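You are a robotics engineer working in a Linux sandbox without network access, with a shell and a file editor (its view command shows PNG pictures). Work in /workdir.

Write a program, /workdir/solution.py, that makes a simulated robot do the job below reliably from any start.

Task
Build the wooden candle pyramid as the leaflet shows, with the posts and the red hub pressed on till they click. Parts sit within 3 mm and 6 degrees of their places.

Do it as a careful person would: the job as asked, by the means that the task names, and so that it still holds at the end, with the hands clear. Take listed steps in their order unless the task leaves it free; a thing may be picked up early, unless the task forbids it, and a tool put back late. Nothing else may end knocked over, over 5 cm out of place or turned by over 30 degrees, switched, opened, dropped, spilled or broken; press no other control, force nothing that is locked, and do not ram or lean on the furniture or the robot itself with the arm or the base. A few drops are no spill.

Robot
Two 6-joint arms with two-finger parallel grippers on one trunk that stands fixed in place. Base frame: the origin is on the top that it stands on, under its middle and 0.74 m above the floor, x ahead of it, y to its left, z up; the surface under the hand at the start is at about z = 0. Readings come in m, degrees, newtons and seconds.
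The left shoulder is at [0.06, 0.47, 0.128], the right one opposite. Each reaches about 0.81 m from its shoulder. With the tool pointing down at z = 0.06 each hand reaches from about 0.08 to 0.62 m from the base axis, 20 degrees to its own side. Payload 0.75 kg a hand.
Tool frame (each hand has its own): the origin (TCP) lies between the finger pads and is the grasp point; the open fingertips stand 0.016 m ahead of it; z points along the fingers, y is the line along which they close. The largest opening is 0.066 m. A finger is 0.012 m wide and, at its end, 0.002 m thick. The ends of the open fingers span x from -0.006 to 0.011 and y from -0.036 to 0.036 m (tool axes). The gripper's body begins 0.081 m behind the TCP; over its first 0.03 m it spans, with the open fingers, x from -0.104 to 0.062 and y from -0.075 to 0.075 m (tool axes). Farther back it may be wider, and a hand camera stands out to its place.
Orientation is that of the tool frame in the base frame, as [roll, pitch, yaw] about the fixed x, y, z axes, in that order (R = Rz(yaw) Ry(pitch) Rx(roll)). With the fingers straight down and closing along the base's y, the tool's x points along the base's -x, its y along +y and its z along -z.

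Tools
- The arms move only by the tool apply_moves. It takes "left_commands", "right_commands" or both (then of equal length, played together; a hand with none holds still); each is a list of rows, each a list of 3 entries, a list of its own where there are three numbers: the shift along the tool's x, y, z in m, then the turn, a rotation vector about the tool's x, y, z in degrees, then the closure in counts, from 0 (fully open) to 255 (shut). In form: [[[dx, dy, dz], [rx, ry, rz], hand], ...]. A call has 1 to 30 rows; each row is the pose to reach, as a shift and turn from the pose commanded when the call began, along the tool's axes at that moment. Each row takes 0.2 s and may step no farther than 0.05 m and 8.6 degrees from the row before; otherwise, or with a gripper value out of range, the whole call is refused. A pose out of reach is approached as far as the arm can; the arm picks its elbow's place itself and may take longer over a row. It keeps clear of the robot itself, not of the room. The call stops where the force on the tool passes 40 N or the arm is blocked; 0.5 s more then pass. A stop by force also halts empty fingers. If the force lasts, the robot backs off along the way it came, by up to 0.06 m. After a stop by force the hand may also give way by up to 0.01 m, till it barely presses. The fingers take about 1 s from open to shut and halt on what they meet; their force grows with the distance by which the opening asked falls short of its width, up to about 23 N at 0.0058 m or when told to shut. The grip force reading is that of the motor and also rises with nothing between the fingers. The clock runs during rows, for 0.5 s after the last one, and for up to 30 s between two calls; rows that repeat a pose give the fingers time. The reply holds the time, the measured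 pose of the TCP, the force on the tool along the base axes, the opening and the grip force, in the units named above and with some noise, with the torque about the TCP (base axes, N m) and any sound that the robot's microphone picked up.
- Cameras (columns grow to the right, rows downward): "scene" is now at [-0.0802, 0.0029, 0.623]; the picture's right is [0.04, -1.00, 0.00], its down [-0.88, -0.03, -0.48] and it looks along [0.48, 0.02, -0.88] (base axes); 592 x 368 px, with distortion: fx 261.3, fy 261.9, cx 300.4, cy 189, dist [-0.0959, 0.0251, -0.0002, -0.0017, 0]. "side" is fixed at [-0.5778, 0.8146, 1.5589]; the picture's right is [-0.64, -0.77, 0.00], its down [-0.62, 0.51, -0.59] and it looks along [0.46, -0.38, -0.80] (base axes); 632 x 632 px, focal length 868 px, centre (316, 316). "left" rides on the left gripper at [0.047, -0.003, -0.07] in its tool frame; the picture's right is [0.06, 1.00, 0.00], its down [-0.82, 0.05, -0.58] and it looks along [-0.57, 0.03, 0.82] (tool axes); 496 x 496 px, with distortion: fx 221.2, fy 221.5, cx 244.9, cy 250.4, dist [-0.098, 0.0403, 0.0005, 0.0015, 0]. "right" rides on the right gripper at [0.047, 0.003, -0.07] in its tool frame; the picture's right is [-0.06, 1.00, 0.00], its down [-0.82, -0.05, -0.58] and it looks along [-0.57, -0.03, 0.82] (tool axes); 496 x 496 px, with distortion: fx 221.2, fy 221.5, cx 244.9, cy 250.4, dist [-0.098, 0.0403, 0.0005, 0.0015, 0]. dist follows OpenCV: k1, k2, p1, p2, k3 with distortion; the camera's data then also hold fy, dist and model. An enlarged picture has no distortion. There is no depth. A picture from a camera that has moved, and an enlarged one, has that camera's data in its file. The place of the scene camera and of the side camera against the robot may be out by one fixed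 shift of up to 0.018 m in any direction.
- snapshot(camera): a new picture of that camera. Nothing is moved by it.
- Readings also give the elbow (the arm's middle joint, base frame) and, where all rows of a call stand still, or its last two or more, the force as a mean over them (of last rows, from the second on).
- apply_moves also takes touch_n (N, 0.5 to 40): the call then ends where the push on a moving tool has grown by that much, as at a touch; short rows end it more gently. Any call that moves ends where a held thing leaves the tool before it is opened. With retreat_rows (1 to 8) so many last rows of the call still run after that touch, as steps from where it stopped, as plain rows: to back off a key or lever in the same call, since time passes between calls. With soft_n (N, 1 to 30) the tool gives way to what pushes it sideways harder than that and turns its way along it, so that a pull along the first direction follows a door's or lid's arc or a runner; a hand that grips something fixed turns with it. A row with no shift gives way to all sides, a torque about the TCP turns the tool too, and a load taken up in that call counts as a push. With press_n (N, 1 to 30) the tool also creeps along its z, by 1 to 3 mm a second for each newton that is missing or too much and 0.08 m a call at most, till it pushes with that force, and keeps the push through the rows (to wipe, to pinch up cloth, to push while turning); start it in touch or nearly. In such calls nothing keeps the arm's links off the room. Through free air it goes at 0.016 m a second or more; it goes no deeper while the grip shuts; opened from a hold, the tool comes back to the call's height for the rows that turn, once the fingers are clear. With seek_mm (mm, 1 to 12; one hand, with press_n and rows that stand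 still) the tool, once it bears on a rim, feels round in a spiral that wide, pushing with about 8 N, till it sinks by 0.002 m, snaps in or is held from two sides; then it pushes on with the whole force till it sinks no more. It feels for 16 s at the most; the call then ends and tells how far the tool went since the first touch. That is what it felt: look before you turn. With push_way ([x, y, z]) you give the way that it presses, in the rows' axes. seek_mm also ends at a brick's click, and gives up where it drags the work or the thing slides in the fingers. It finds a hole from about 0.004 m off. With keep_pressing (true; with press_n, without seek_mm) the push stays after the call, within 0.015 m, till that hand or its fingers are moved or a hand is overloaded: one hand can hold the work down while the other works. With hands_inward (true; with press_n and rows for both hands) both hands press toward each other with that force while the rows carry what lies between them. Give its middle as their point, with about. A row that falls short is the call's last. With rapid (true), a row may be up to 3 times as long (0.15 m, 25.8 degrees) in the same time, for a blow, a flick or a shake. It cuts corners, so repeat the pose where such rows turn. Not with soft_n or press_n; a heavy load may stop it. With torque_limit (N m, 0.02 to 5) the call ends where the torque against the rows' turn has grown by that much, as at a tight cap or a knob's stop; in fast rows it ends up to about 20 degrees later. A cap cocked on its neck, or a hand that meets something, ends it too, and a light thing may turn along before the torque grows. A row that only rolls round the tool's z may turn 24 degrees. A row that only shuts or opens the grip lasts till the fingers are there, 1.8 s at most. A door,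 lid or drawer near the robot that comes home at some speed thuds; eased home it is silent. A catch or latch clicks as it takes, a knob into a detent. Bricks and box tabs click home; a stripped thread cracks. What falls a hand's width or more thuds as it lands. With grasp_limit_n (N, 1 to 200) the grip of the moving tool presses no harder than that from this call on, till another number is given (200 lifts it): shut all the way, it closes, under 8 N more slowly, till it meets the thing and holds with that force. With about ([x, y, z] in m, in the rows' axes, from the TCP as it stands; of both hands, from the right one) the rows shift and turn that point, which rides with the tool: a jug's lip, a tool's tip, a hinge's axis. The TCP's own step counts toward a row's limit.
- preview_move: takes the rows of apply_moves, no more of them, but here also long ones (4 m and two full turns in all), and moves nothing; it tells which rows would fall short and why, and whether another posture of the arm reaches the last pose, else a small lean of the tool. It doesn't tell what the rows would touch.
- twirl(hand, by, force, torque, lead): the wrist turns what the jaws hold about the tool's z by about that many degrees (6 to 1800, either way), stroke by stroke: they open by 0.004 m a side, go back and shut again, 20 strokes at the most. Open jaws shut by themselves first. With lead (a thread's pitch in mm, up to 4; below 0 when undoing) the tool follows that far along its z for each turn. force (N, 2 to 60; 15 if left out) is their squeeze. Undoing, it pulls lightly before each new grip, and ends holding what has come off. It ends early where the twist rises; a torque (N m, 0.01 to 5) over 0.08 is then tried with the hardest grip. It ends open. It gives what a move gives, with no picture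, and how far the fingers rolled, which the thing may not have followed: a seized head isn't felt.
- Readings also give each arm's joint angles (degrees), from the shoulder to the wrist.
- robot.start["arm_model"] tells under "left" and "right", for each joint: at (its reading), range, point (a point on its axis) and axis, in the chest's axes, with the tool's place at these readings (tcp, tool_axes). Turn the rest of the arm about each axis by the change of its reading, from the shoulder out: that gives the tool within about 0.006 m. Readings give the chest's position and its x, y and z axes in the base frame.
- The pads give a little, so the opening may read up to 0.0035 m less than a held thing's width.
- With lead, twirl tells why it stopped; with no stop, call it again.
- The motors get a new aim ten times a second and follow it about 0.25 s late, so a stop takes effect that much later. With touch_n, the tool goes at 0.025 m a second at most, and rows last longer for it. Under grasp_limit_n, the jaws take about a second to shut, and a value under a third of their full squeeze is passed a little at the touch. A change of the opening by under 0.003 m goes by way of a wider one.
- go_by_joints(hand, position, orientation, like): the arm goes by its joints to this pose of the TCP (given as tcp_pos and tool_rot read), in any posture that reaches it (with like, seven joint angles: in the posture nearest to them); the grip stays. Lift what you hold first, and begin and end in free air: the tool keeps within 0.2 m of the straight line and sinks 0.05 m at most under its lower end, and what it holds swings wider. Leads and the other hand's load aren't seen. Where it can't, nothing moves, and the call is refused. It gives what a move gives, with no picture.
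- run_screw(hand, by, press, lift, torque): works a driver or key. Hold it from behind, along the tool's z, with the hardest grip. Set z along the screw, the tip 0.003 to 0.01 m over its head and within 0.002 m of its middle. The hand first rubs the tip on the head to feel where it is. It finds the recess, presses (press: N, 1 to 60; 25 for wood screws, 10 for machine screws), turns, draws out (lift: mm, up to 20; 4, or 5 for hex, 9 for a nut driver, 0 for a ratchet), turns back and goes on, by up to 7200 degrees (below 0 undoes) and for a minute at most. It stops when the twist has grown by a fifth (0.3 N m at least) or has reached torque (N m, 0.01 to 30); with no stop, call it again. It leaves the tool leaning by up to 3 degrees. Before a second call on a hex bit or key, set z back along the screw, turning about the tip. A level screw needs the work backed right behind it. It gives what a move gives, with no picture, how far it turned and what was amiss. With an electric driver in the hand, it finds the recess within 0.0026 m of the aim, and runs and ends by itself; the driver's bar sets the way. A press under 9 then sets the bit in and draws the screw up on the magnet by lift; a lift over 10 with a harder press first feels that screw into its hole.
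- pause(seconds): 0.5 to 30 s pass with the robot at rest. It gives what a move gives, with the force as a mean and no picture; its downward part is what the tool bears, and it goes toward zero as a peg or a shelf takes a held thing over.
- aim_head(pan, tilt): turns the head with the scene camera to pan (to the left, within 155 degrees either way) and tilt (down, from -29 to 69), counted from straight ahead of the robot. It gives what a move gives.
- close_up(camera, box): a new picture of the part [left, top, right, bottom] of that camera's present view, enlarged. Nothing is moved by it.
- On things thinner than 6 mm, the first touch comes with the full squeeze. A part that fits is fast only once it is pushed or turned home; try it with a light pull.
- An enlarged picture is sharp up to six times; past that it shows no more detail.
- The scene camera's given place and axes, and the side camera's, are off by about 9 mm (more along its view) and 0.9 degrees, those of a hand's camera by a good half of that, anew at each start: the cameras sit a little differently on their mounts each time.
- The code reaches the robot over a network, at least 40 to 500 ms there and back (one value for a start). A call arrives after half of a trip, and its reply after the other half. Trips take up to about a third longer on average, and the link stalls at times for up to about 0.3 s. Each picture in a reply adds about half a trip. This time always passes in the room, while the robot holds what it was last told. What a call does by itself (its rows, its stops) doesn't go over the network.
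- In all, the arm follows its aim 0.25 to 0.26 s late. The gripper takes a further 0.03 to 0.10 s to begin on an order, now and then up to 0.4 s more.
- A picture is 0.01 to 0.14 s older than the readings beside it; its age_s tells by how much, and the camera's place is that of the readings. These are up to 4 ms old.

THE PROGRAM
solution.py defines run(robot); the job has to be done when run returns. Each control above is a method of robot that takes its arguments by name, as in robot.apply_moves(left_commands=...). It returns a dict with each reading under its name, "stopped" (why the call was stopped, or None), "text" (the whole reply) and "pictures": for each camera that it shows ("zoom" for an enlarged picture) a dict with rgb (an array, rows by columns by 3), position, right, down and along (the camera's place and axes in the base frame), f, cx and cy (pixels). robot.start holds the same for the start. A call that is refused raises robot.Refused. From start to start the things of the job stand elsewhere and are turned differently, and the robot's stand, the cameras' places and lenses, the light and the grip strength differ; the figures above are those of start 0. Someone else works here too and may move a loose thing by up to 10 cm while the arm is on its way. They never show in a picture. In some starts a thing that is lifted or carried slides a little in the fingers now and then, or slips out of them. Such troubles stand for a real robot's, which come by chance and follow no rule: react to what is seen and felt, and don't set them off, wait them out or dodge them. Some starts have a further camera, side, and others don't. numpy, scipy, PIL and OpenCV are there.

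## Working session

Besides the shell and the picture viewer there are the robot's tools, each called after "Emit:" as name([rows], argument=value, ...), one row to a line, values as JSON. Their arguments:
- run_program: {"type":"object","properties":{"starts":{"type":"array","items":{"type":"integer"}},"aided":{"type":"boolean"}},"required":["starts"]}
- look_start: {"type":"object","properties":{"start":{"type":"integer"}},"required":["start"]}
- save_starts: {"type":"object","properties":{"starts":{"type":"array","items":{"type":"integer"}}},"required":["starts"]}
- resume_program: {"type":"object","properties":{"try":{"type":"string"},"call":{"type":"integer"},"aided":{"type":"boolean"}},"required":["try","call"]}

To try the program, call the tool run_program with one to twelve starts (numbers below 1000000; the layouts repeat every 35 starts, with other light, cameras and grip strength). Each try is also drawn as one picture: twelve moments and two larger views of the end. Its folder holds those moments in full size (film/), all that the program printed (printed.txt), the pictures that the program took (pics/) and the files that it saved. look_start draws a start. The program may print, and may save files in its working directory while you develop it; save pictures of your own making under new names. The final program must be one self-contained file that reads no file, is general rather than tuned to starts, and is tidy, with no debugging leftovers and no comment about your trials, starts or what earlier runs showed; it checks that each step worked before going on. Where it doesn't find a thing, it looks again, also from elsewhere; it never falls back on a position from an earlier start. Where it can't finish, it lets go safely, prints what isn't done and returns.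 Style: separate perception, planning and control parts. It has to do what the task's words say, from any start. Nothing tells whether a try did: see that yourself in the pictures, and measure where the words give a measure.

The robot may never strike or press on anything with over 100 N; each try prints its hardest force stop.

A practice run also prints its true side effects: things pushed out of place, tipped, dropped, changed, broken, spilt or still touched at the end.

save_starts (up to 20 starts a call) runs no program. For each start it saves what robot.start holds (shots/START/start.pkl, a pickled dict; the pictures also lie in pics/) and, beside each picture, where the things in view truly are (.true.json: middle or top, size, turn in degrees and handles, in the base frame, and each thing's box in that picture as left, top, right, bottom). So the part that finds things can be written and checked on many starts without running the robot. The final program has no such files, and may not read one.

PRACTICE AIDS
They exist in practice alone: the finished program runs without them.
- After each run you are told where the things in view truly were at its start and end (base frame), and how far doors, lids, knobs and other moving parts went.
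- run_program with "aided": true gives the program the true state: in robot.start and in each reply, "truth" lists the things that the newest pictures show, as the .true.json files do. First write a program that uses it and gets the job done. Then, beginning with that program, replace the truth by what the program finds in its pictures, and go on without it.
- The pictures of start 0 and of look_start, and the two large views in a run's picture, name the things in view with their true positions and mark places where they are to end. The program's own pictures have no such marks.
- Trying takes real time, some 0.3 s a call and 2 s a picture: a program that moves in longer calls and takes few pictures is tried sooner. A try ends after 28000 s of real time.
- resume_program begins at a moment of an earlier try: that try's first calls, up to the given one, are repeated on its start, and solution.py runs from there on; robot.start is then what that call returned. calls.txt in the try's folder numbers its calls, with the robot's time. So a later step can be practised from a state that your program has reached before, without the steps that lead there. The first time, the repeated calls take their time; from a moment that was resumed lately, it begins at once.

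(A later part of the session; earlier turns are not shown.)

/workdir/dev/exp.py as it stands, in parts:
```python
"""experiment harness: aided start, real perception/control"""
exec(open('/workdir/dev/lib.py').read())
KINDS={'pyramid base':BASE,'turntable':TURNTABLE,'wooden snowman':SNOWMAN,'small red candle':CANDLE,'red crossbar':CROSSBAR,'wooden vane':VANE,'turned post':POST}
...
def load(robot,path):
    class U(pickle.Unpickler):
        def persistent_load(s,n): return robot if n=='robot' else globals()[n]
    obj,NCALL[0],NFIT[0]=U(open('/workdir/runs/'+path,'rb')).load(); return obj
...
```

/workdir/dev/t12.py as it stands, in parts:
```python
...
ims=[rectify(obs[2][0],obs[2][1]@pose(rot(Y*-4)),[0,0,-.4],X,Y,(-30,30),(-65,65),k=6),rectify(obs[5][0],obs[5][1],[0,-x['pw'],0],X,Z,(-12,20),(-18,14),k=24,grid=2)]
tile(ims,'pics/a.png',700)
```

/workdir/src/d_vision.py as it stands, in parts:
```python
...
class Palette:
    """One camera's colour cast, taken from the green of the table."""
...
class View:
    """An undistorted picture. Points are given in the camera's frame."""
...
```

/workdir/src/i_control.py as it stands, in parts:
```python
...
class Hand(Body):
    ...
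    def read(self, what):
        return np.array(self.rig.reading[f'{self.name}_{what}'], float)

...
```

Emit:
run_program(starts=[3,4,10,11,12,13,14,15,16,17,18,19], aided=true)

```text
start 3: the program ran to its end; ended at 17 s after 29 calls; force stops 0; side effects: none; picture: runs/022_start3/film.png
truly, at the start (base frame, m): pyramid base middle [0.331, -0.063, 0.016], turned -88.0 degrees; turntable middle [0.431, -0.263, 0.076], turned -6.0 degrees; wooden snowman middle [0.438, -0.43, 0.025], turned -104.0 degrees; wooden snowman middle [0.516, -0.27, 0.025], turned 99.0 degrees; wooden snowman middle [0.278, -0.387, 0.025], turned 106.0 degrees; small red candle middle [0.403, -0.35, 0.028], turned 125.0 degrees; small red candle middle [0.297, -0.289, 0.028], turned 122.0 degrees; red crossbar middle [0.275, 0.159, 0.006], turned -90.0 degrees; wooden vane middle [0.502, 0.411, 0.006], turned 67.0 degrees; wooden vane middle [0.388, 0.448, 0.006], turned 62.0 degrees; wooden vane middle [0.285, 0.347, 0.006], turned 106.0 degrees; wooden vane middle [0.369, 0.193, 0.02], turned -180.0 degrees; wooden vane middle [0.493, 0.164, 0.006], turned -58.0 degrees; wooden vane middle [0.161, 0.151, 0.006], turned 125.0 degrees; turned post middle [0.245, -0.315, 0.061], turned -87.0 degrees; turned post middle [0.505, -0.463, 0.061], turned -88.0 degrees
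truly, at the end (base frame, m): pyramid base middle [0.331, -0.063, 0.016], turned -88.0 degrees; turntable middle [0.431, -0.263, 0.076], turned -6.0 degrees; wooden snowman middle [0.438, -0.43, 0.025], turned -104.0 degrees; wooden snowman middle [0.516, -0.27, 0.025], turned 99.0 degrees; wooden snowman middle [0.278, -0.387, 0.025], turned 106.0 degrees; small red candle middle [0.403, -0.35, 0.028], turned 125.0 degrees; small red candle middle [0.297, -0.289, 0.028], turned 122.0 degrees; red crossbar middle [0.275, 0.159, 0.006], turned -90.0 degrees; wooden vane middle [0.502, 0.411, 0.006], turned 67.0 degrees; wooden vane middle [0.388, 0.448, 0.006], turned 62.0 degrees; wooden vane middle [0.285, 0.347, 0.006], turned 106.0 degrees; wooden vane middle [0.369, 0.193, 0.02], turned -180.0 degrees; wooden vane middle [0.493, 0.164, 0.006], turned -58.0 degrees; wooden vane middle [0.161, 0.151, 0.006], turned 125.0 degrees; turned post middle [0.245, -0.315, 0.061], turned -87.0 degrees; turned post middle [0.505, -0.463, 0.061], turned -88.0 degrees

start 4: the program ran to its end; ended at 21 s after 29 calls; force stops 0; side effects: none; picture: runs/022_start4/film.png
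truly, at the start (base frame, m): pyramid base middle [0.286, -0.052, 0.016], turned 179.0 degrees; turntable middle [0.12, -0.264, 0.076], turned -161.0 degrees; wooden snowman middle [0.496, -0.194, 0.025], turned 146.0 degrees; wooden snowman middle [0.299, -0.411, 0.025], turned -79.0 degrees; wooden snowman middle [0.427, -0.197, 0.025], turned -53.0 degrees; small red candle middle [0.223, -0.261, 0.028], turned -21.0 degrees; small red candle middle [0.284, -0.34, 0.028], turned -66.0 degrees; red crossbar middle [0.16, 0.285, 0.006], turned 110.0 degrees; wooden vane middle [0.209, 0.482, 0.006], turned -109.0 degrees; wooden vane middle [0.319, 0.343, 0.02], turned -180.0 degrees; wooden vane middle [0.319, 0.293, 0.02], turned -180.0 degrees; wooden vane middle [0.277, 0.175, 0.006], turned -145.0 degrees; wooden vane middle [0.464, 0.13, 0.006], turned -130.0 degrees; wooden vane middle [0.095, 0.076, 0.006], turned 110.0 degrees; turned post middle [0.377, -0.284, 0.061], turned -129.0 degrees; turned post middle [0.377, -0.378, 0.061], turned -97.0 degrees
truly, at the end (base frame, m): pyramid base middle [0.286, -0.052, 0.016], turned 179.0 degrees; turntable middle [0.12, -0.264, 0.076], turned -161.0 degrees; wooden snowman middle [0.496, -0.194, 0.025], turned 146.0 degrees; wooden snowman middle [0.299, -0.411, 0.025], turned -79.0 degrees; wooden snowman middle [0.427, -0.197, 0.025], turned -53.0 degrees; small red candle middle [0.223, -0.261, 0.028], turned -21.0 degrees; small red candle middle [0.284, -0.34, 0.028], turned -66.0 degrees; red crossbar middle [0.16, 0.285, 0.006], turned 110.0 degrees; wooden vane middle [0.209, 0.482, 0.006], turned -109.0 degrees; wooden vane middle [0.319, 0.343, 0.02], turned -180.0 degrees; wooden vane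 middle [0.319, 0.293, 0.02], turned -180.0 degrees; wooden vane middle [0.277, 0.175, 0.006], turned -145.0 degrees; wooden vane middle [0.464, 0.13, 0.006], turned -130.0 degrees; wooden vane middle [0.095, 0.076, 0.006], turned 110.0 degrees; turned post middle [0.377, -0.284, 0.061], turned -129.0 degrees; turned post middle [0.377, -0.378, 0.061], turned -97.0 degrees

start 10: the program ran to its end; ended at 29 s after 29 calls; force stops 0; side effects: none; picture: runs/022_start10/film.png
truly, at the start (base frame, m): pyramid base middle [0.257, 0.032, 0.016], turned -6.0 degrees; turntable middle [0.316, -0.195, 0.076], turned -171.0 degrees; wooden snowman middle [0.446, -0.064, 0.025], turned -127.0 degrees; wooden snowman middle [0.091, -0.318, 0.025], turned -128.0 degrees; wooden snowman middle [0.193, -0.265, 0.025], turned -21.0 degrees; small red candle middle [0.277, -0.406, 0.028], turned 123.0 degrees; small red candle middle [0.389, -0.3, 0.028], turned 161.0 degrees; red crossbar middle [-0.024, 0.148, 0.006], turned -125.0 degrees; wooden vane middle [0.211, 0.492, 0.006], turned -144.0 degrees; wooden vane middle [0.385, 0.291, 0.006], turned 129.0 degrees; wooden vane middle [0.173, 0.348, 0.006], turned -78.0 degrees; wooden vane middle [0.071, 0.221, 0.006], turned 79.0 degrees; wooden vane middle [0.27, 0.243, 0.02], turned 180.0 degrees; wooden vane middle [0.27, 0.193, 0.02], turned 180.0 degrees; turned post middle [0.16, -0.2, 0.061], turned -84.0 degrees; turned post middle [0.197, -0.361, 0.061], turned -124.0 degrees
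truly, at the end (base frame, m): pyramid base middle [0.257, 0.032, 0.016], turned -6.0 degrees; turntable middle [0.316, -0.195, 0.076], turned -171.0 degrees; wooden snowman middle [0.446, -0.064, 0.025], turned -127.0 degrees; wooden snowman middle [0.091, -0.318, 0.025], turned -128.0 degrees; wooden snowman middle [0.193, -0.265, 0.025], turned -21.0 degrees; small red candle middle [0.277, -0.406, 0.028], turned 123.0 degrees; small red candle middle [0.389, -0.3, 0.028], turned 161.0 degrees; red crossbar middle [-0.024, 0.148, 0.006], turned -125.0 degrees; wooden vane middle [0.211, 0.492, 0.006], turned -144.0 degrees; wooden vane middle [0.385, 0.291, 0.006], turned 129.0 degrees; wooden vane middle [0.173, 0.348, 0.006], turned -78.0 degrees; wooden vane middle [0.071, 0.221, 0.006], turned 79.0 degrees; wooden vane middle [0.27, 0.243, 0.02], turned 180.0 degrees; wooden vane middle [0.27, 0.193, 0.02], turned 180.0 degrees; turned post middle [0.16, -0.2, 0.061], turned -84.0 degrees; turned post middle [0.197, -0.361, 0.061], turned -124.0 degrees

start 11: the program ran to its end; ended at 13 s after 29 calls; force stops 0; side effects: none; picture: runs/022_start11/film.png
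truly, at the start (base frame, m): pyramid base middle [0.332, 0.03, 0.016], turned -89.0 degrees; turntable middle [0.393, -0.248, 0.076], turned 0.0 degrees; wooden snowman middle [0.371, -0.143, 0.025], turned -170.0 degrees; wooden snowman middle [0.191, -0.208, 0.025], turned 62.0 degrees; wooden snowman middle [0.212, -0.139, 0.025], turned -88.0 degrees; small red candle middle [0.109, -0.263, 0.028], turned -122.0 degrees; small red candle middle [0.284, -0.342, 0.028], turned 91.0 degrees; red crossbar middle [0.107, 0.089, 0.006], turned -113.0 degrees; wooden vane middle [0.508, 0.269, 0.006], turned -73.0 degrees; wooden vane middle [0.37, 0.393, 0.02], turned -180.0 degrees; wooden vane middle [0.34, 0.227, 0.006], turned -114.0 degrees; wooden vane middle [0.201, 0.48, 0.006], turned 43.0 degrees; wooden vane middle [0.219, 0.296, 0.006], turned 61.0 degrees; wooden vane middle [0.527, 0.123, 0.006], turned -112.0 degrees; turned post middle [0.315, -0.224, 0.061], turned -85.0 degrees; turned post middle [0.28, -0.285, 0.061], turned -95.0 degrees
truly, at the end (base frame, m): pyramid base middle [0.332, 0.03, 0.016], turned -89.0 degrees; turntable middle [0.393, -0.248, 0.076], turned 0.0 degrees; wooden snowman middle [0.371, -0.143, 0.025], turned -170.0 degrees; wooden snowman middle [0.191, -0.208, 0.025], turned 62.0 degrees; wooden snowman middle [0.212, -0.139, 0.025], turned -88.0 degrees; small red candle middle [0.109, -0.263, 0.028], turned -122.0 degrees; small red candle middle [0.284, -0.342, 0.028], turned 91.0 degrees; red crossbar middle [0.107, 0.089, 0.006], turned -113.0 degrees; wooden vane middle [0.508, 0.269, 0.006], turned -73.0 degrees; wooden vane middle [0.37, 0.393, 0.02], turned -180.0 degrees; wooden vane middle [0.34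, 0.227, 0.006], turned -114.0 degrees; wooden vane middle [0.201, 0.48, 0.006], turned 43.0 degrees; wooden vane middle [0.219, 0.296, 0.006], turned 61.0 degrees; wooden vane middle [0.527, 0.123, 0.006], turned -112.0 degrees; turned post middle [0.315, -0.224, 0.061], turned -85.0 degrees; turned post middle [0.28, -0.285, 0.061], turned -95.0 degrees

start 12: the program ran to its end; ended at 28 s after 29 calls; force stops 0; side effects: none; picture: runs/022_start12/film.png
truly, at the start (base frame, m): pyramid base middle [0.214, -0.001, 0.016], turned 80.0 degrees; turntable middle [0.408, -0.141, 0.076], turned 92.0 degrees; wooden snowman middle [0.465, 0.01, 0.025], turned 59.0 degrees; wooden snowman middle [0.139, -0.357, 0.025], turned -72.0 degrees; wooden snowman middle [0.211, -0.463, 0.025], turned 40.0 degrees; small red candle middle [0.161, -0.15, 0.028], turned 21.0 degrees; small red candle middle [0.405, 0.086, 0.028], turned 115.0 degrees; red crossbar middle [0.182, 0.27, 0.006], turned 123.0 degrees; wooden vane middle [0.225, 0.484, 0.006], turned 20.0 degrees; wooden vane middle [0.489, 0.145, 0.006], turned 122.0 degrees; wooden vane middle [0.356, 0.339, 0.02], turned 176.0 degrees; wooden vane middle [0.494, 0.405, 0.006], turned 54.0 degrees; wooden vane middle [0.349, 0.239, 0.02], turned 176.0 degrees; wooden vane middle [0.346, 0.189, 0.02], turned 176.0 degrees; turned post middle [0.264, -0.175, 0.061], turned -100.0 degrees; turned post middle [0.339, -0.323, 0.061], turned -93.0 degrees
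truly, at the end (base frame, m): pyramid base middle [0.214, -0.001, 0.016], turned 80.0 degrees; turntable middle [0.408, -0.141, 0.076], turned 92.0 degrees; wooden snowman middle [0.465, 0.01, 0.025], turned 59.0 degrees; wooden snowman middle [0.139, -0.357, 0.025], turned -72.0 degrees; wooden snowman middle [0.211, -0.463, 0.025], turned 40.0 degrees; small red candle middle [0.161, -0.15, 0.028], turned 21.0 degrees; small red candle middle [0.405, 0.086, 0.028], turned 115.0 degrees; red crossbar middle [0.182, 0.27, 0.006], turned 123.0 degrees; wooden vane middle [0.225, 0.484, 0.006], turned 20.0 degrees; wooden vane middle [0.489, 0.145, 0.006], turned 122.0 degrees; wooden vane middle [0.356, 0.339, 0.02], turned 176.0 degrees; wooden vane middle [0.494, 0.405, 0.006], turned 54.0 degrees; wooden vane middle [0.349, 0.239, 0.02], turned 176.0 degrees; wooden vane middle [0.346, 0.189, 0.02], turned 176.0 degrees; turned post middle [0.264, -0.175, 0.061], turned -100.0 degrees; turned post middle [0.339, -0.323, 0.061], turned -93.0 degrees

start 13: the program ran to its end; ended at 15 s after 29 calls; force stops 0; side effects: none; picture: runs/022_start13/film.png
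truly, at the start (base frame, m): pyramid base middle [0.383, -0.08, 0.016], turned -100.0 degrees; turntable middle [0.433, -0.299, 0.076], turned 50.0 degrees; wooden snowman middle [0.365, -0.436, 0.025], turned -39.0 degrees; wooden snowman middle [0.525, -0.545, 0.025], turned -28.0 degrees; wooden snowman middle [0.55, -0.203, 0.025], turned 43.0 degrees; small red candle middle [0.279, -0.409, 0.028], turned 130.0 degrees; small red candle middle [0.114, -0.1, 0.028], turned -150.0 degrees; red crossbar middle [0.134, 0.3, 0.006], turned -138.0 degrees; wooden vane middle [0.306, 0.424, 0.006], turned -35.0 degrees; wooden vane middle [0.37, 0.293, 0.02], turned -180.0 degrees; wooden vane middle [0.495, 0.258, 0.006], turned -43.0 degrees; wooden vane middle [0.37, 0.193, 0.02], turned -180.0 degrees; wooden vane middle [0.153, 0.024, 0.006], turned -159.0 degrees; wooden vane middle [0.37, 0.093, 0.02], turned 180.0 degrees; turned post middle [0.25, -0.338, 0.061], turned -120.0 degrees; turned post middle [0.431, -0.521, 0.061], turned -109.0 degrees
truly, at the end (base frame, m): pyramid base middle [0.383, -0.08, 0.016], turned -100.0 degrees; turntable middle [0.433, -0.299, 0.076], turned 50.0 degrees; wooden snowman middle [0.365, -0.436, 0.025], turned -39.0 degrees; wooden snowman middle [0.525, -0.545, 0.025], turned -28.0 degrees; wooden snowman middle [0.55, -0.203, 0.025], turned 43.0 degrees; small red candle middle [0.279, -0.409, 0.028], turned 130.0 degrees; small red candle middle [0.114, -0.1, 0.028], turned -150.0 degrees; red crossbar middle [0.134, 0.3, 0.006], turned -138.0 degrees; wooden vane middle [0.306, 0.424, 0.006], turned -35.0 degrees; wooden vane middle [0.37, 0.293, 0.02], turned -180.0 degrees; wooden vane middle [0.495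, 0.258, 0.006], turned -43.0 degrees; wooden vane middle [0.37, 0.193, 0.02], turned -180.0 degrees; wooden vane middle [0.153, 0.024, 0.006], turned -159.0 degrees; wooden vane middle [0.37, 0.093, 0.02], turned 180.0 degrees; turned post middle [0.25, -0.338, 0.061], turned -120.0 degrees; turned post middle [0.431, -0.521, 0.061], turned -109.0 degrees

start 14: the program ran to its end; ended at 15 s after 29 calls; force stops 0; side effects: none; picture: runs/022_start14/film.png
truly, at the start (base frame, m): pyramid base middle [0.391, 0.032, 0.016], turned -90.0 degrees; turntable middle [0.566, -0.189, 0.076], turned -72.0 degrees; wooden snowman middle [0.391, -0.318, 0.025], turned 103.0 degrees; wooden snowman middle [0.162, -0.331, 0.025], turned -10.0 degrees; wooden snowman middle [0.445, -0.408, 0.025], turned -2.0 degrees; small red candle middle [0.205, -0.057, 0.028], turned -98.0 degrees; small red candle middle [0.244, -0.028, 0.028], turned 51.0 degrees; red crossbar middle [0.219, 0.206, 0.006], turned -1.0 degrees; wooden vane middle [0.317, 0.367, 0.006], turned 173.0 degrees; wooden vane middle [0.335, 0.506, 0.006], turned -142.0 degrees; wooden vane middle [0.465, 0.349, 0.006], turned 99.0 degrees; wooden vane middle [0.133, 0.344, 0.006], turned 16.0 degrees; wooden vane middle [0.134, 0.109, 0.006], turned -13.0 degrees; wooden vane middle [0.473, 0.212, 0.006], turned -98.0 degrees; turned post middle [0.329, -0.226, 0.061], turned -82.0 degrees; turned post middle [0.318, -0.316, 0.061], turned -101.0 degrees
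truly, at the end (base frame, m): pyramid base middle [0.391, 0.032, 0.016], turned -90.0 degrees; turntable middle [0.566, -0.189, 0.076], turned -72.0 degrees; wooden snowman middle [0.391, -0.318, 0.025], turned 103.0 degrees; wooden snowman middle [0.162, -0.331, 0.025], turned -10.0 degrees; wooden snowman middle [0.445, -0.408, 0.025], turned -2.0 degrees; small red candle middle [0.205, -0.057, 0.028], turned -98.0 degrees; small red candle middle [0.244, -0.028, 0.028], turned 51.0 degrees; red crossbar middle [0.219, 0.206, 0.006], turned -1.0 degrees; wooden vane middle [0.317, 0.367, 0.006], turned 173.0 degrees; wooden vane middle [0.335, 0.506, 0.006], turned -142.0 degrees; wooden vane middle [0.465, 0.349, 0.006], turned 99.0 degrees; wooden vane middle [0.133, 0.344, 0.006], turned 16.0 degrees; wooden vane middle [0.134, 0.109, 0.006], turned -13.0 degrees; wooden vane middle [0.473, 0.212, 0.006], turned -98.0 degrees; turned post middle [0.329, -0.226, 0.061], turned -82.0 degrees; turned post middle [0.318, -0.316, 0.061], turned -101.0 degrees

start 15: the program ran to its end; ended at 18 s after 29 calls; force stops 0; side effects: none; picture: runs/022_start15/film.png
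truly, at the start (base frame, m): pyramid base middle [0.34, 0.043, 0.016], turned 176.0 degrees; turntable middle [0.179, -0.28, 0.076], turned 55.0 degrees; wooden snowman middle [0.148, -0.109, 0.025], turned 121.0 degrees; wooden snowman middle [0.48, -0.351, 0.025], turned 172.0 degrees; wooden snowman middle [0.342, -0.38, 0.025], turned -118.0 degrees; small red candle middle [0.295, -0.103, 0.028], turned 121.0 degrees; small red candle middle [0.384, -0.484, 0.028], turned -103.0 degrees; red crossbar middle [0.17, 0.296, 0.006], turned 72.0 degrees; wooden vane middle [0.239, 0.557, 0.006], turned -33.0 degrees; wooden vane middle [0.303, 0.36, 0.006], turned 171.0 degrees; wooden vane middle [0.523, 0.07, 0.006], turned -75.0 degrees; wooden vane middle [0.497, 0.238, 0.006], turned 116.0 degrees; wooden vane middle [0.369, 0.243, 0.02], turned -180.0 degrees; wooden vane middle [0.496, 0.347, 0.006], turned -13.0 degrees; turned post middle [0.282, -0.174, 0.061], turned -104.0 degrees; turned post middle [0.401, -0.257, 0.061], turned -110.0 degrees
truly, at the end (base frame, m): pyramid base middle [0.34, 0.043, 0.016], turned 176.0 degrees; turntable middle [0.179, -0.28, 0.076], turned 55.0 degrees; wooden snowman middle [0.148, -0.109, 0.025], turned 121.0 degrees; wooden snowman middle [0.48, -0.351, 0.025], turned 172.0 degrees; wooden snowman middle [0.342, -0.38, 0.025], turned -118.0 degrees; small red candle middle [0.295, -0.103, 0.028], turned 121.0 degrees; small red candle middle [0.384, -0.484, 0.028], turned -103.0 degrees; red crossbar middle [0.17, 0.296, 0.006], turned 72.0 degrees; wooden vane middle [0.239, 0.557, 0.006], turned -33.0 degrees; wooden vane middle [0.303, 0.36, 0.006], turned 171.0 degrees; wooden vane middle [0.523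, 0.07, 0.006], turned -75.0 degrees; wooden vane middle [0.497, 0.238, 0.006], turned 116.0 degrees; wooden vane middle [0.369, 0.243, 0.02], turned -180.0 degrees; wooden vane middle [0.496, 0.347, 0.006], turned -13.0 degrees; turned post middle [0.282, -0.174, 0.061], turned -104.0 degrees; turned post middle [0.401, -0.257, 0.061], turned -110.0 degrees

start 16: the program ran to its end; ended at 33 s after 29 calls; force stops 0; side effects: none; picture: runs/022_start16/film.png
truly, at the start (base frame, m): pyramid base middle [0.341, 0.008, 0.016], turned -93.0 degrees; turntable middle [0.429, -0.224, 0.076], turned -69.0 degrees; wooden snowman middle [0.257, -0.187, 0.025], turned -154.0 degrees; wooden snowman middle [0.267, -0.255, 0.025], turned -67.0 degrees; wooden snowman middle [0.195, -0.397, 0.025], turned -34.0 degrees; small red candle middle [0.546, -0.227, 0.028], turned 55.0 degrees; small red candle middle [0.49, -0.331, 0.028], turned -176.0 degrees; red crossbar middle [0.202, 0.37, 0.006], turned 174.0 degrees; wooden vane middle [0.517, 0.52, 0.006], turned -8.0 degrees; wooden vane middle [0.369, 0.393, 0.02], turned 180.0 degrees; wooden vane middle [0.228, 0.272, 0.006], turned -94.0 degrees; wooden vane middle [0.49, 0.349, 0.006], turned 99.0 degrees; wooden vane middle [0.298, 0.21, 0.006], turned 116.0 degrees; wooden vane middle [0.507, 0.224, 0.006], turned -75.0 degrees; turned post middle [0.195, -0.132, 0.061], turned -57.0 degrees; turned post middle [0.307, -0.425, 0.061], turned -77.0 degrees
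truly, at the end (base frame, m): pyramid base middle [0.341, 0.008, 0.016], turned -93.0 degrees; turntable middle [0.429, -0.224, 0.076], turned -69.0 degrees; wooden snowman middle [0.257, -0.187, 0.025], turned -154.0 degrees; wooden snowman middle [0.267, -0.255, 0.025], turned -67.0 degrees; wooden snowman middle [0.195, -0.397, 0.025], turned -34.0 degrees; small red candle middle [0.546, -0.227, 0.028], turned 55.0 degrees; small red candle middle [0.49, -0.331, 0.028], turned -176.0 degrees; red crossbar middle [0.202, 0.37, 0.006], turned 174.0 degrees; wooden vane middle [0.517, 0.52, 0.006], turned -8.0 degrees; wooden vane middle [0.369, 0.393, 0.02], turned 180.0 degrees; wooden vane middle [0.228, 0.272, 0.006], turned -94.0 degrees; wooden vane middle [0.49, 0.349, 0.006], turned 99.0 degrees; wooden vane middle [0.298, 0.21, 0.006], turned 116.0 degrees; wooden vane middle [0.507, 0.224, 0.006], turned -75.0 degrees; turned post middle [0.195, -0.132, 0.061], turned -57.0 degrees; turned post middle [0.307, -0.425, 0.061], turned -77.0 degrees

start 17: the program ran to its end; ended at 16 s after 29 calls; force stops 0; side effects: none; picture: runs/022_start17/film.png
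truly, at the start (base frame, m): pyramid base middle [0.29, -0.005, 0.016], turned -90.0 degrees; turntable middle [0.47, -0.2, 0.076], turned -77.0 degrees; wooden snowman middle [0.35, -0.266, 0.025], turned -54.0 degrees; wooden snowman middle [0.426, -0.405, 0.025], turned -75.0 degrees; wooden snowman middle [0.232, -0.473, 0.025], turned 164.0 degrees; small red candle middle [0.502, -0.297, 0.028], turned -50.0 degrees; small red candle middle [0.209, -0.351, 0.028], turned -57.0 degrees; red crossbar middle [0.066, 0.343, 0.006], turned -167.0 degrees; wooden vane middle [0.25, 0.266, 0.006], turned 137.0 degrees; wooden vane middle [0.059, 0.222, 0.006], turned 164.0 degrees; wooden vane middle [0.438, 0.233, 0.006], turned 44.0 degrees; wooden vane middle [0.278, 0.444, 0.006], turned -52.0 degrees; wooden vane middle [0.132, -0.027, 0.006], turned 83.0 degrees; wooden vane middle [0.203, 0.183, 0.006], turned 9.0 degrees; turned post middle [0.243, -0.251, 0.061], turned -119.0 degrees; turned post middle [0.29, -0.341, 0.061], turned -93.0 degrees
truly, at the end (base frame, m): pyramid base middle [0.29, -0.005, 0.016], turned -90.0 degrees; turntable middle [0.47, -0.2, 0.076], turned -77.0 degrees; wooden snowman middle [0.35, -0.266, 0.025], turned -54.0 degrees; wooden snowman middle [0.426, -0.405, 0.025], turned -75.0 degrees; wooden snowman middle [0.232, -0.473, 0.025], turned 164.0 degrees; small red candle middle [0.502, -0.297, 0.028], turned -50.0 degrees; small red candle middle [0.209, -0.351, 0.028], turned -57.0 degrees; red crossbar middle [0.066, 0.343, 0.006], turned -167.0 degrees; wooden vane middle [0.25, 0.266, 0.006], turned 137.0 degrees; wooden vane middle [0.059, 0.222, 0.006], turned 164.0 degrees; wooden vane middle [0.438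, 0.233, 0.006], turned 44.0 degrees; wooden vane middle [0.278, 0.444, 0.006], turned -52.0 degrees; wooden vane middle [0.132, -0.027, 0.006], turned 83.0 degrees; wooden vane middle [0.203, 0.183, 0.006], turned 9.0 degrees; turned post middle [0.243, -0.251, 0.061], turned -119.0 degrees; turned post middle [0.29, -0.341, 0.061], turned -93.0 degrees

start 18: the program ran to its end; ended at 18 s after 29 calls; force stops 0; side effects: none; picture: runs/022_start18/film.png
truly, at the start (base frame, m): pyramid base middle [0.294, -0.03, 0.016], turned 12.0 degrees; turntable middle [0.349, -0.287, 0.076], turned 175.0 degrees; wooden snowman middle [0.635, -0.193, 0.025], turned 29.0 degrees; wooden snowman middle [0.057, -0.136, 0.025], turned -55.0 degrees; wooden snowman middle [0.153, -0.251, 0.025], turned -82.0 degrees; small red candle middle [0.268, -0.256, 0.028], turned -27.0 degrees; small red candle middle [0.457, -0.461, 0.028], turned 8.0 degrees; red crossbar middle [0.237, 0.414, 0.006], turned 106.0 degrees; wooden vane middle [0.476, 0.238, 0.006], turned 75.0 degrees; wooden vane middle [0.511, 0.392, 0.006], turned -96.0 degrees; wooden vane middle [0.34, 0.518, 0.006], turned -84.0 degrees; wooden vane middle [0.367, 0.3, 0.02], turned 178.0 degrees; wooden vane middle [0.495, 0.004, 0.006], turned -98.0 degrees; wooden vane middle [0.167, 0.204, 0.006], turned 41.0 degrees; turned post middle [0.388, -0.183, 0.061], turned -100.0 degrees; turned post middle [0.519, -0.405, 0.061], turned -116.0 degrees
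truly, at the end (base frame, m): pyramid base middle [0.294, -0.03, 0.016], turned 12.0 degrees; turntable middle [0.349, -0.287, 0.076], turned 175.0 degrees; wooden snowman middle [0.635, -0.193, 0.025], turned 29.0 degrees; wooden snowman middle [0.057, -0.136, 0.025], turned -55.0 degrees; wooden snowman middle [0.153, -0.251, 0.025], turned -82.0 degrees; small red candle middle [0.268, -0.256, 0.028], turned -27.0 degrees; small red candle middle [0.457, -0.461, 0.028], turned 8.0 degrees; red crossbar middle [0.237, 0.414, 0.006], turned 106.0 degrees; wooden vane middle [0.476, 0.238, 0.006], turned 75.0 degrees; wooden vane middle [0.511, 0.392, 0.006], turned -96.0 degrees; wooden vane middle [0.34, 0.518, 0.006], turned -84.0 degrees; wooden vane middle [0.367, 0.3, 0.02], turned 178.0 degrees; wooden vane middle [0.495, 0.004, 0.006], turned -98.0 degrees; wooden vane middle [0.167, 0.204, 0.006], turned 41.0 degrees; turned post middle [0.388, -0.183, 0.061], turned -100.0 degrees; turned post middle [0.519, -0.405, 0.061], turned -116.0 degrees

start 19: the program ran to its end; ended at 13 s after 29 calls; force stops 0; side effects: none; picture: runs/022_start19/film.png
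truly, at the start (base frame, m): pyramid base middle [0.37, -0.01, 0.016], turned -157.0 degrees; turntable middle [0.489, -0.47, 0.076], turned 75.0 degrees; wooden snowman middle [0.538, -0.213, 0.025], turned 105.0 degrees; wooden snowman middle [0.253, -0.33, 0.025], turned -122.0 degrees; wooden snowman middle [0.463, -0.216, 0.025], turned -34.0 degrees; small red candle middle [0.521, -0.332, 0.028], turned 173.0 degrees; small red candle middle [0.446, -0.349, 0.028], turned -113.0 degrees; red crossbar middle [0.155, 0.24, 0.006], turned 110.0 degrees; wooden vane middle [0.349, 0.544, 0.006], turned -135.0 degrees; wooden vane middle [0.481, 0.204, 0.006], turned 80.0 degrees; wooden vane middle [0.369, 0.343, 0.02], turned 180.0 degrees; wooden vane middle [0.369, 0.293, 0.02], turned 180.0 degrees; wooden vane middle [0.288, 0.178, 0.006], turned -167.0 degrees; wooden vane middle [0.573, 0.408, 0.006], turned 113.0 degrees; turned post middle [0.32, -0.241, 0.061], turned -58.0 degrees; turned post middle [0.423, -0.309, 0.061], turned -106.0 degrees
truly, at the end (base frame, m): pyramid base middle [0.37, -0.01, 0.016], turned -157.0 degrees; turntable middle [0.489, -0.47, 0.076], turned 75.0 degrees; wooden snowman middle [0.538, -0.213, 0.025], turned 105.0 degrees; wooden snowman middle [0.253, -0.33, 0.025], turned -122.0 degrees; wooden snowman middle [0.463, -0.216, 0.025], turned -34.0 degrees; small red candle middle [0.521, -0.332, 0.028], turned 173.0 degrees; small red candle middle [0.446, -0.349, 0.028], turned -113.0 degrees; red crossbar middle [0.155, 0.24, 0.006], turned 110.0 degrees; wooden vane middle [0.349, 0.544, 0.006], turned -135.0 degrees; wooden vane middle [0.481, 0.204, 0.006], turned 80.0 degrees; wooden vane middle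 [0.369, 0.343, 0.02], turned 180.0 degrees; wooden vane middle [0.369, 0.293, 0.02], turned 180.0 degrees; wooden vane middle [0.288, 0.178, 0.006], turned -167.0 degrees; wooden vane middle [0.573, 0.408, 0.006], turned 113.0 degrees; turned post middle [0.32, -0.241, 0.061], turned -58.0 degrees; turned post middle [0.423, -0.309, 0.061], turned -106.0 degrees
```

```bash
cd /workdir; export OMP_NUM_THREADS=1; mkdir -p data; for d in runs/021_* runs/022_*; do n=${d##*start}; [ -f $d/keep.pkl ] && cp $d/keep.pkl data/$n.pkl; done; ls data | wc -l; rm -f pics/a.png; python - <<'EOF'
exec(open('/workdir/dev/lib.py').read())
ims=[]
for i in (1,3,4,6,7,10,12,13,18):
    d=pickle.load(open(f'data/{i}.pkl','rb')); im=d['scene']['rgb'].copy(); cv2.putText(im,str(i),(5,360),0,.8,(255,255,0),2); ims.append(im)
print(d['full']['rgb'].shape,d['full']['f'],d['tiles'][0]['rgb'].shape,d['tiles'][0]['f'],d['tiles'][7]['f'],d['tiles'][0]['cx'],d['tiles'][0]['along'],d['scene']['along'])
cv2.imwrite('pics/a.png',np.vstack([np.hstack(ims[i:i+3]) for i in (0,3,6)])[:,:,::-1])
EOF
```

```text
20
(373, 592, 3) 274.4 (373, 592, 3) 1044.9 1186.0 1135.2 [ 0.53 -0.   -0.85] [ 0.53 -0.   -0.85]
```

View /workdir/pics/a.png

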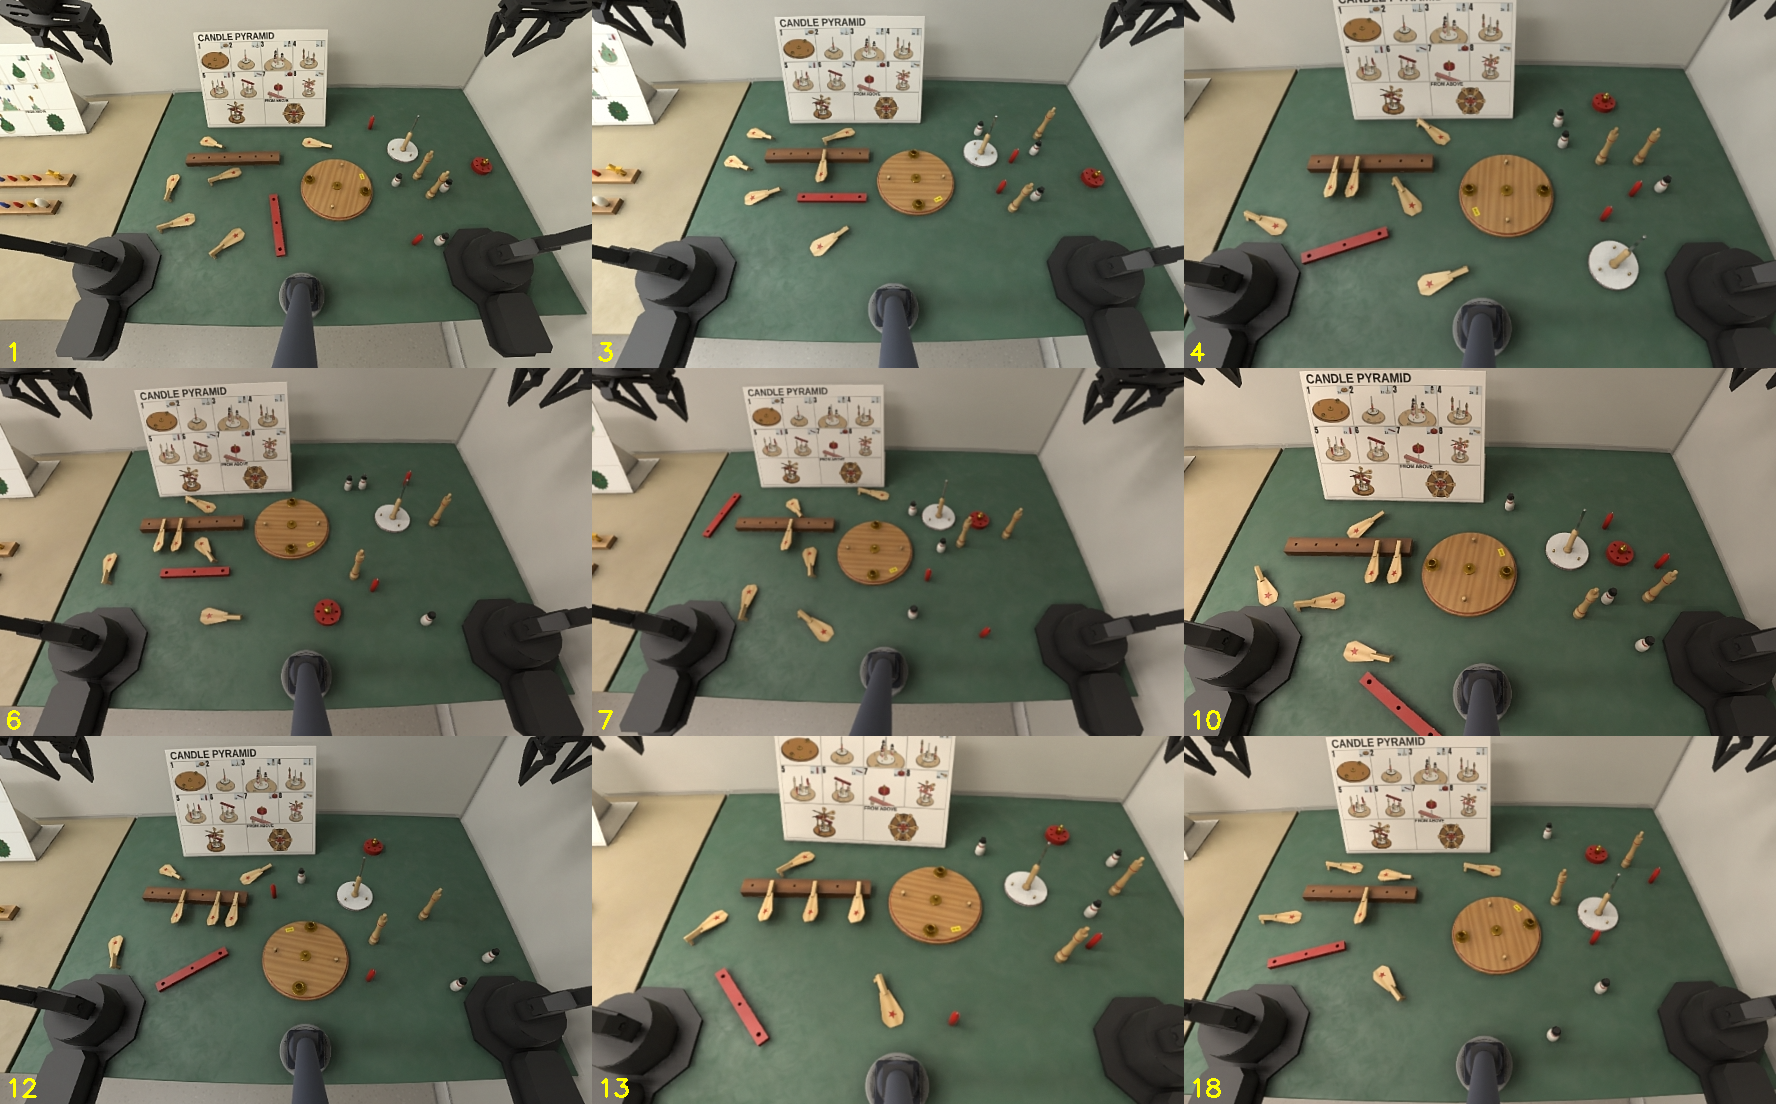

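```bash
cd /workdir; export OMP_NUM_THREADS=1
cat > dev/fake.py <<'EOF'
"""offline stand-in for the robot: scene close-ups from saved tiles"""
class FakeRobot:
    F=1100
    def __init__(s,i):
        s.d=d=pickle.load(open(f'/workdir/data/{i}.pkl','rb')); s.start={**d['start'],**d['reading'],'pictures':{c:d[c] for c in ('scene','left','right')}}; s.n=0
        s.c=np.array([1700,1100.]); s.big=np.zeros((2200,3400,3),np.uint8)
        for k,t in enumerate([d['full']]+d['tiles']):
            g=s.F/t['f']; M=np.array([[g,0,s.c[0]-g*t['cx']],[0,g,s.c[1]-g*t['cy']]])
            cv2.warpAffine(t['rgb'],M,(3400,2200),s.big,cv2.INTER_CUBIC,cv2.BORDER_TRANSPARENT)
    def close_up(s,camera,box):
        p=s.d['scene']; s.n+=1; K=np.array([[p['f'],0,p['cx']],[0,p['fy'],p['cy']],[0,0,1]])
        if box[2]-box[0]>580: return {'pictures':{'zoom':s.d['full']}}
        c=cv2.undistortPoints(np.array(box,float).reshape(2,1,2),K,np.array(p['dist']))[:,0]
        f=592/(c[1,0]-c[0,0]); h=int(f*(c[1,1]-c[0,1])); cx,cy=-f*c[0]; g=f/s.F
        src=s.big if g>.8 else cv2.GaussianBlur(s.big,(0,0),.35/g)
        rgb=cv2.warpAffine(src,np.array([[g,0,cx-g*s.c[0]],[0,g,cy-g*s.c[1]]]),(592,h),flags=cv2.INTER_CUBIC)
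        return {'pictures':{'zoom':dict(rgb=rgb,f=f,cx=cx,cy=cy,**{k:p[k] for k in('position','right','down','along')})}}
EOF
cat > dev/w1.py <<'EOF'
exec(open('/workdir/dev/lib.py').read()); exec(open('/workdir/dev/fake.py').read())
COL=np.array([(0,110,0),(240,200,110),(255,0,0),(255,255,255),(0,0,0),(255,255,0),(130,130,200),(0,0,0),(130,60,10),(0,0,0)],np.uint8)
ims=[]
for i in (1,4,6,7,12,13,2,9,16):
    r=FakeRobot(i); v=View(r.d['full'],Palette(r.d['scene']['rgb']))
    use=[TABLE,WOOD,RED,WHITE,BLACK,BRASS,BROWN]; L=v.looks[use]; im=COL[use][L.argmax(0)]; im[L.max(0)<.5]=(0,0,255); im[(v.looks[WOOD]>.5)&(v.looks[BROWN]>.5)]=(255,0,255); ims.append(im[:368])
cv2.imwrite('pics/a.png',np.vstack([np.hstack(ims[i:i+3]) for i in (0,3,6)])[:,:,::-1])
EOF
rm -f pics/a.png; python dev/w1.py
```

```text
(no output)
```

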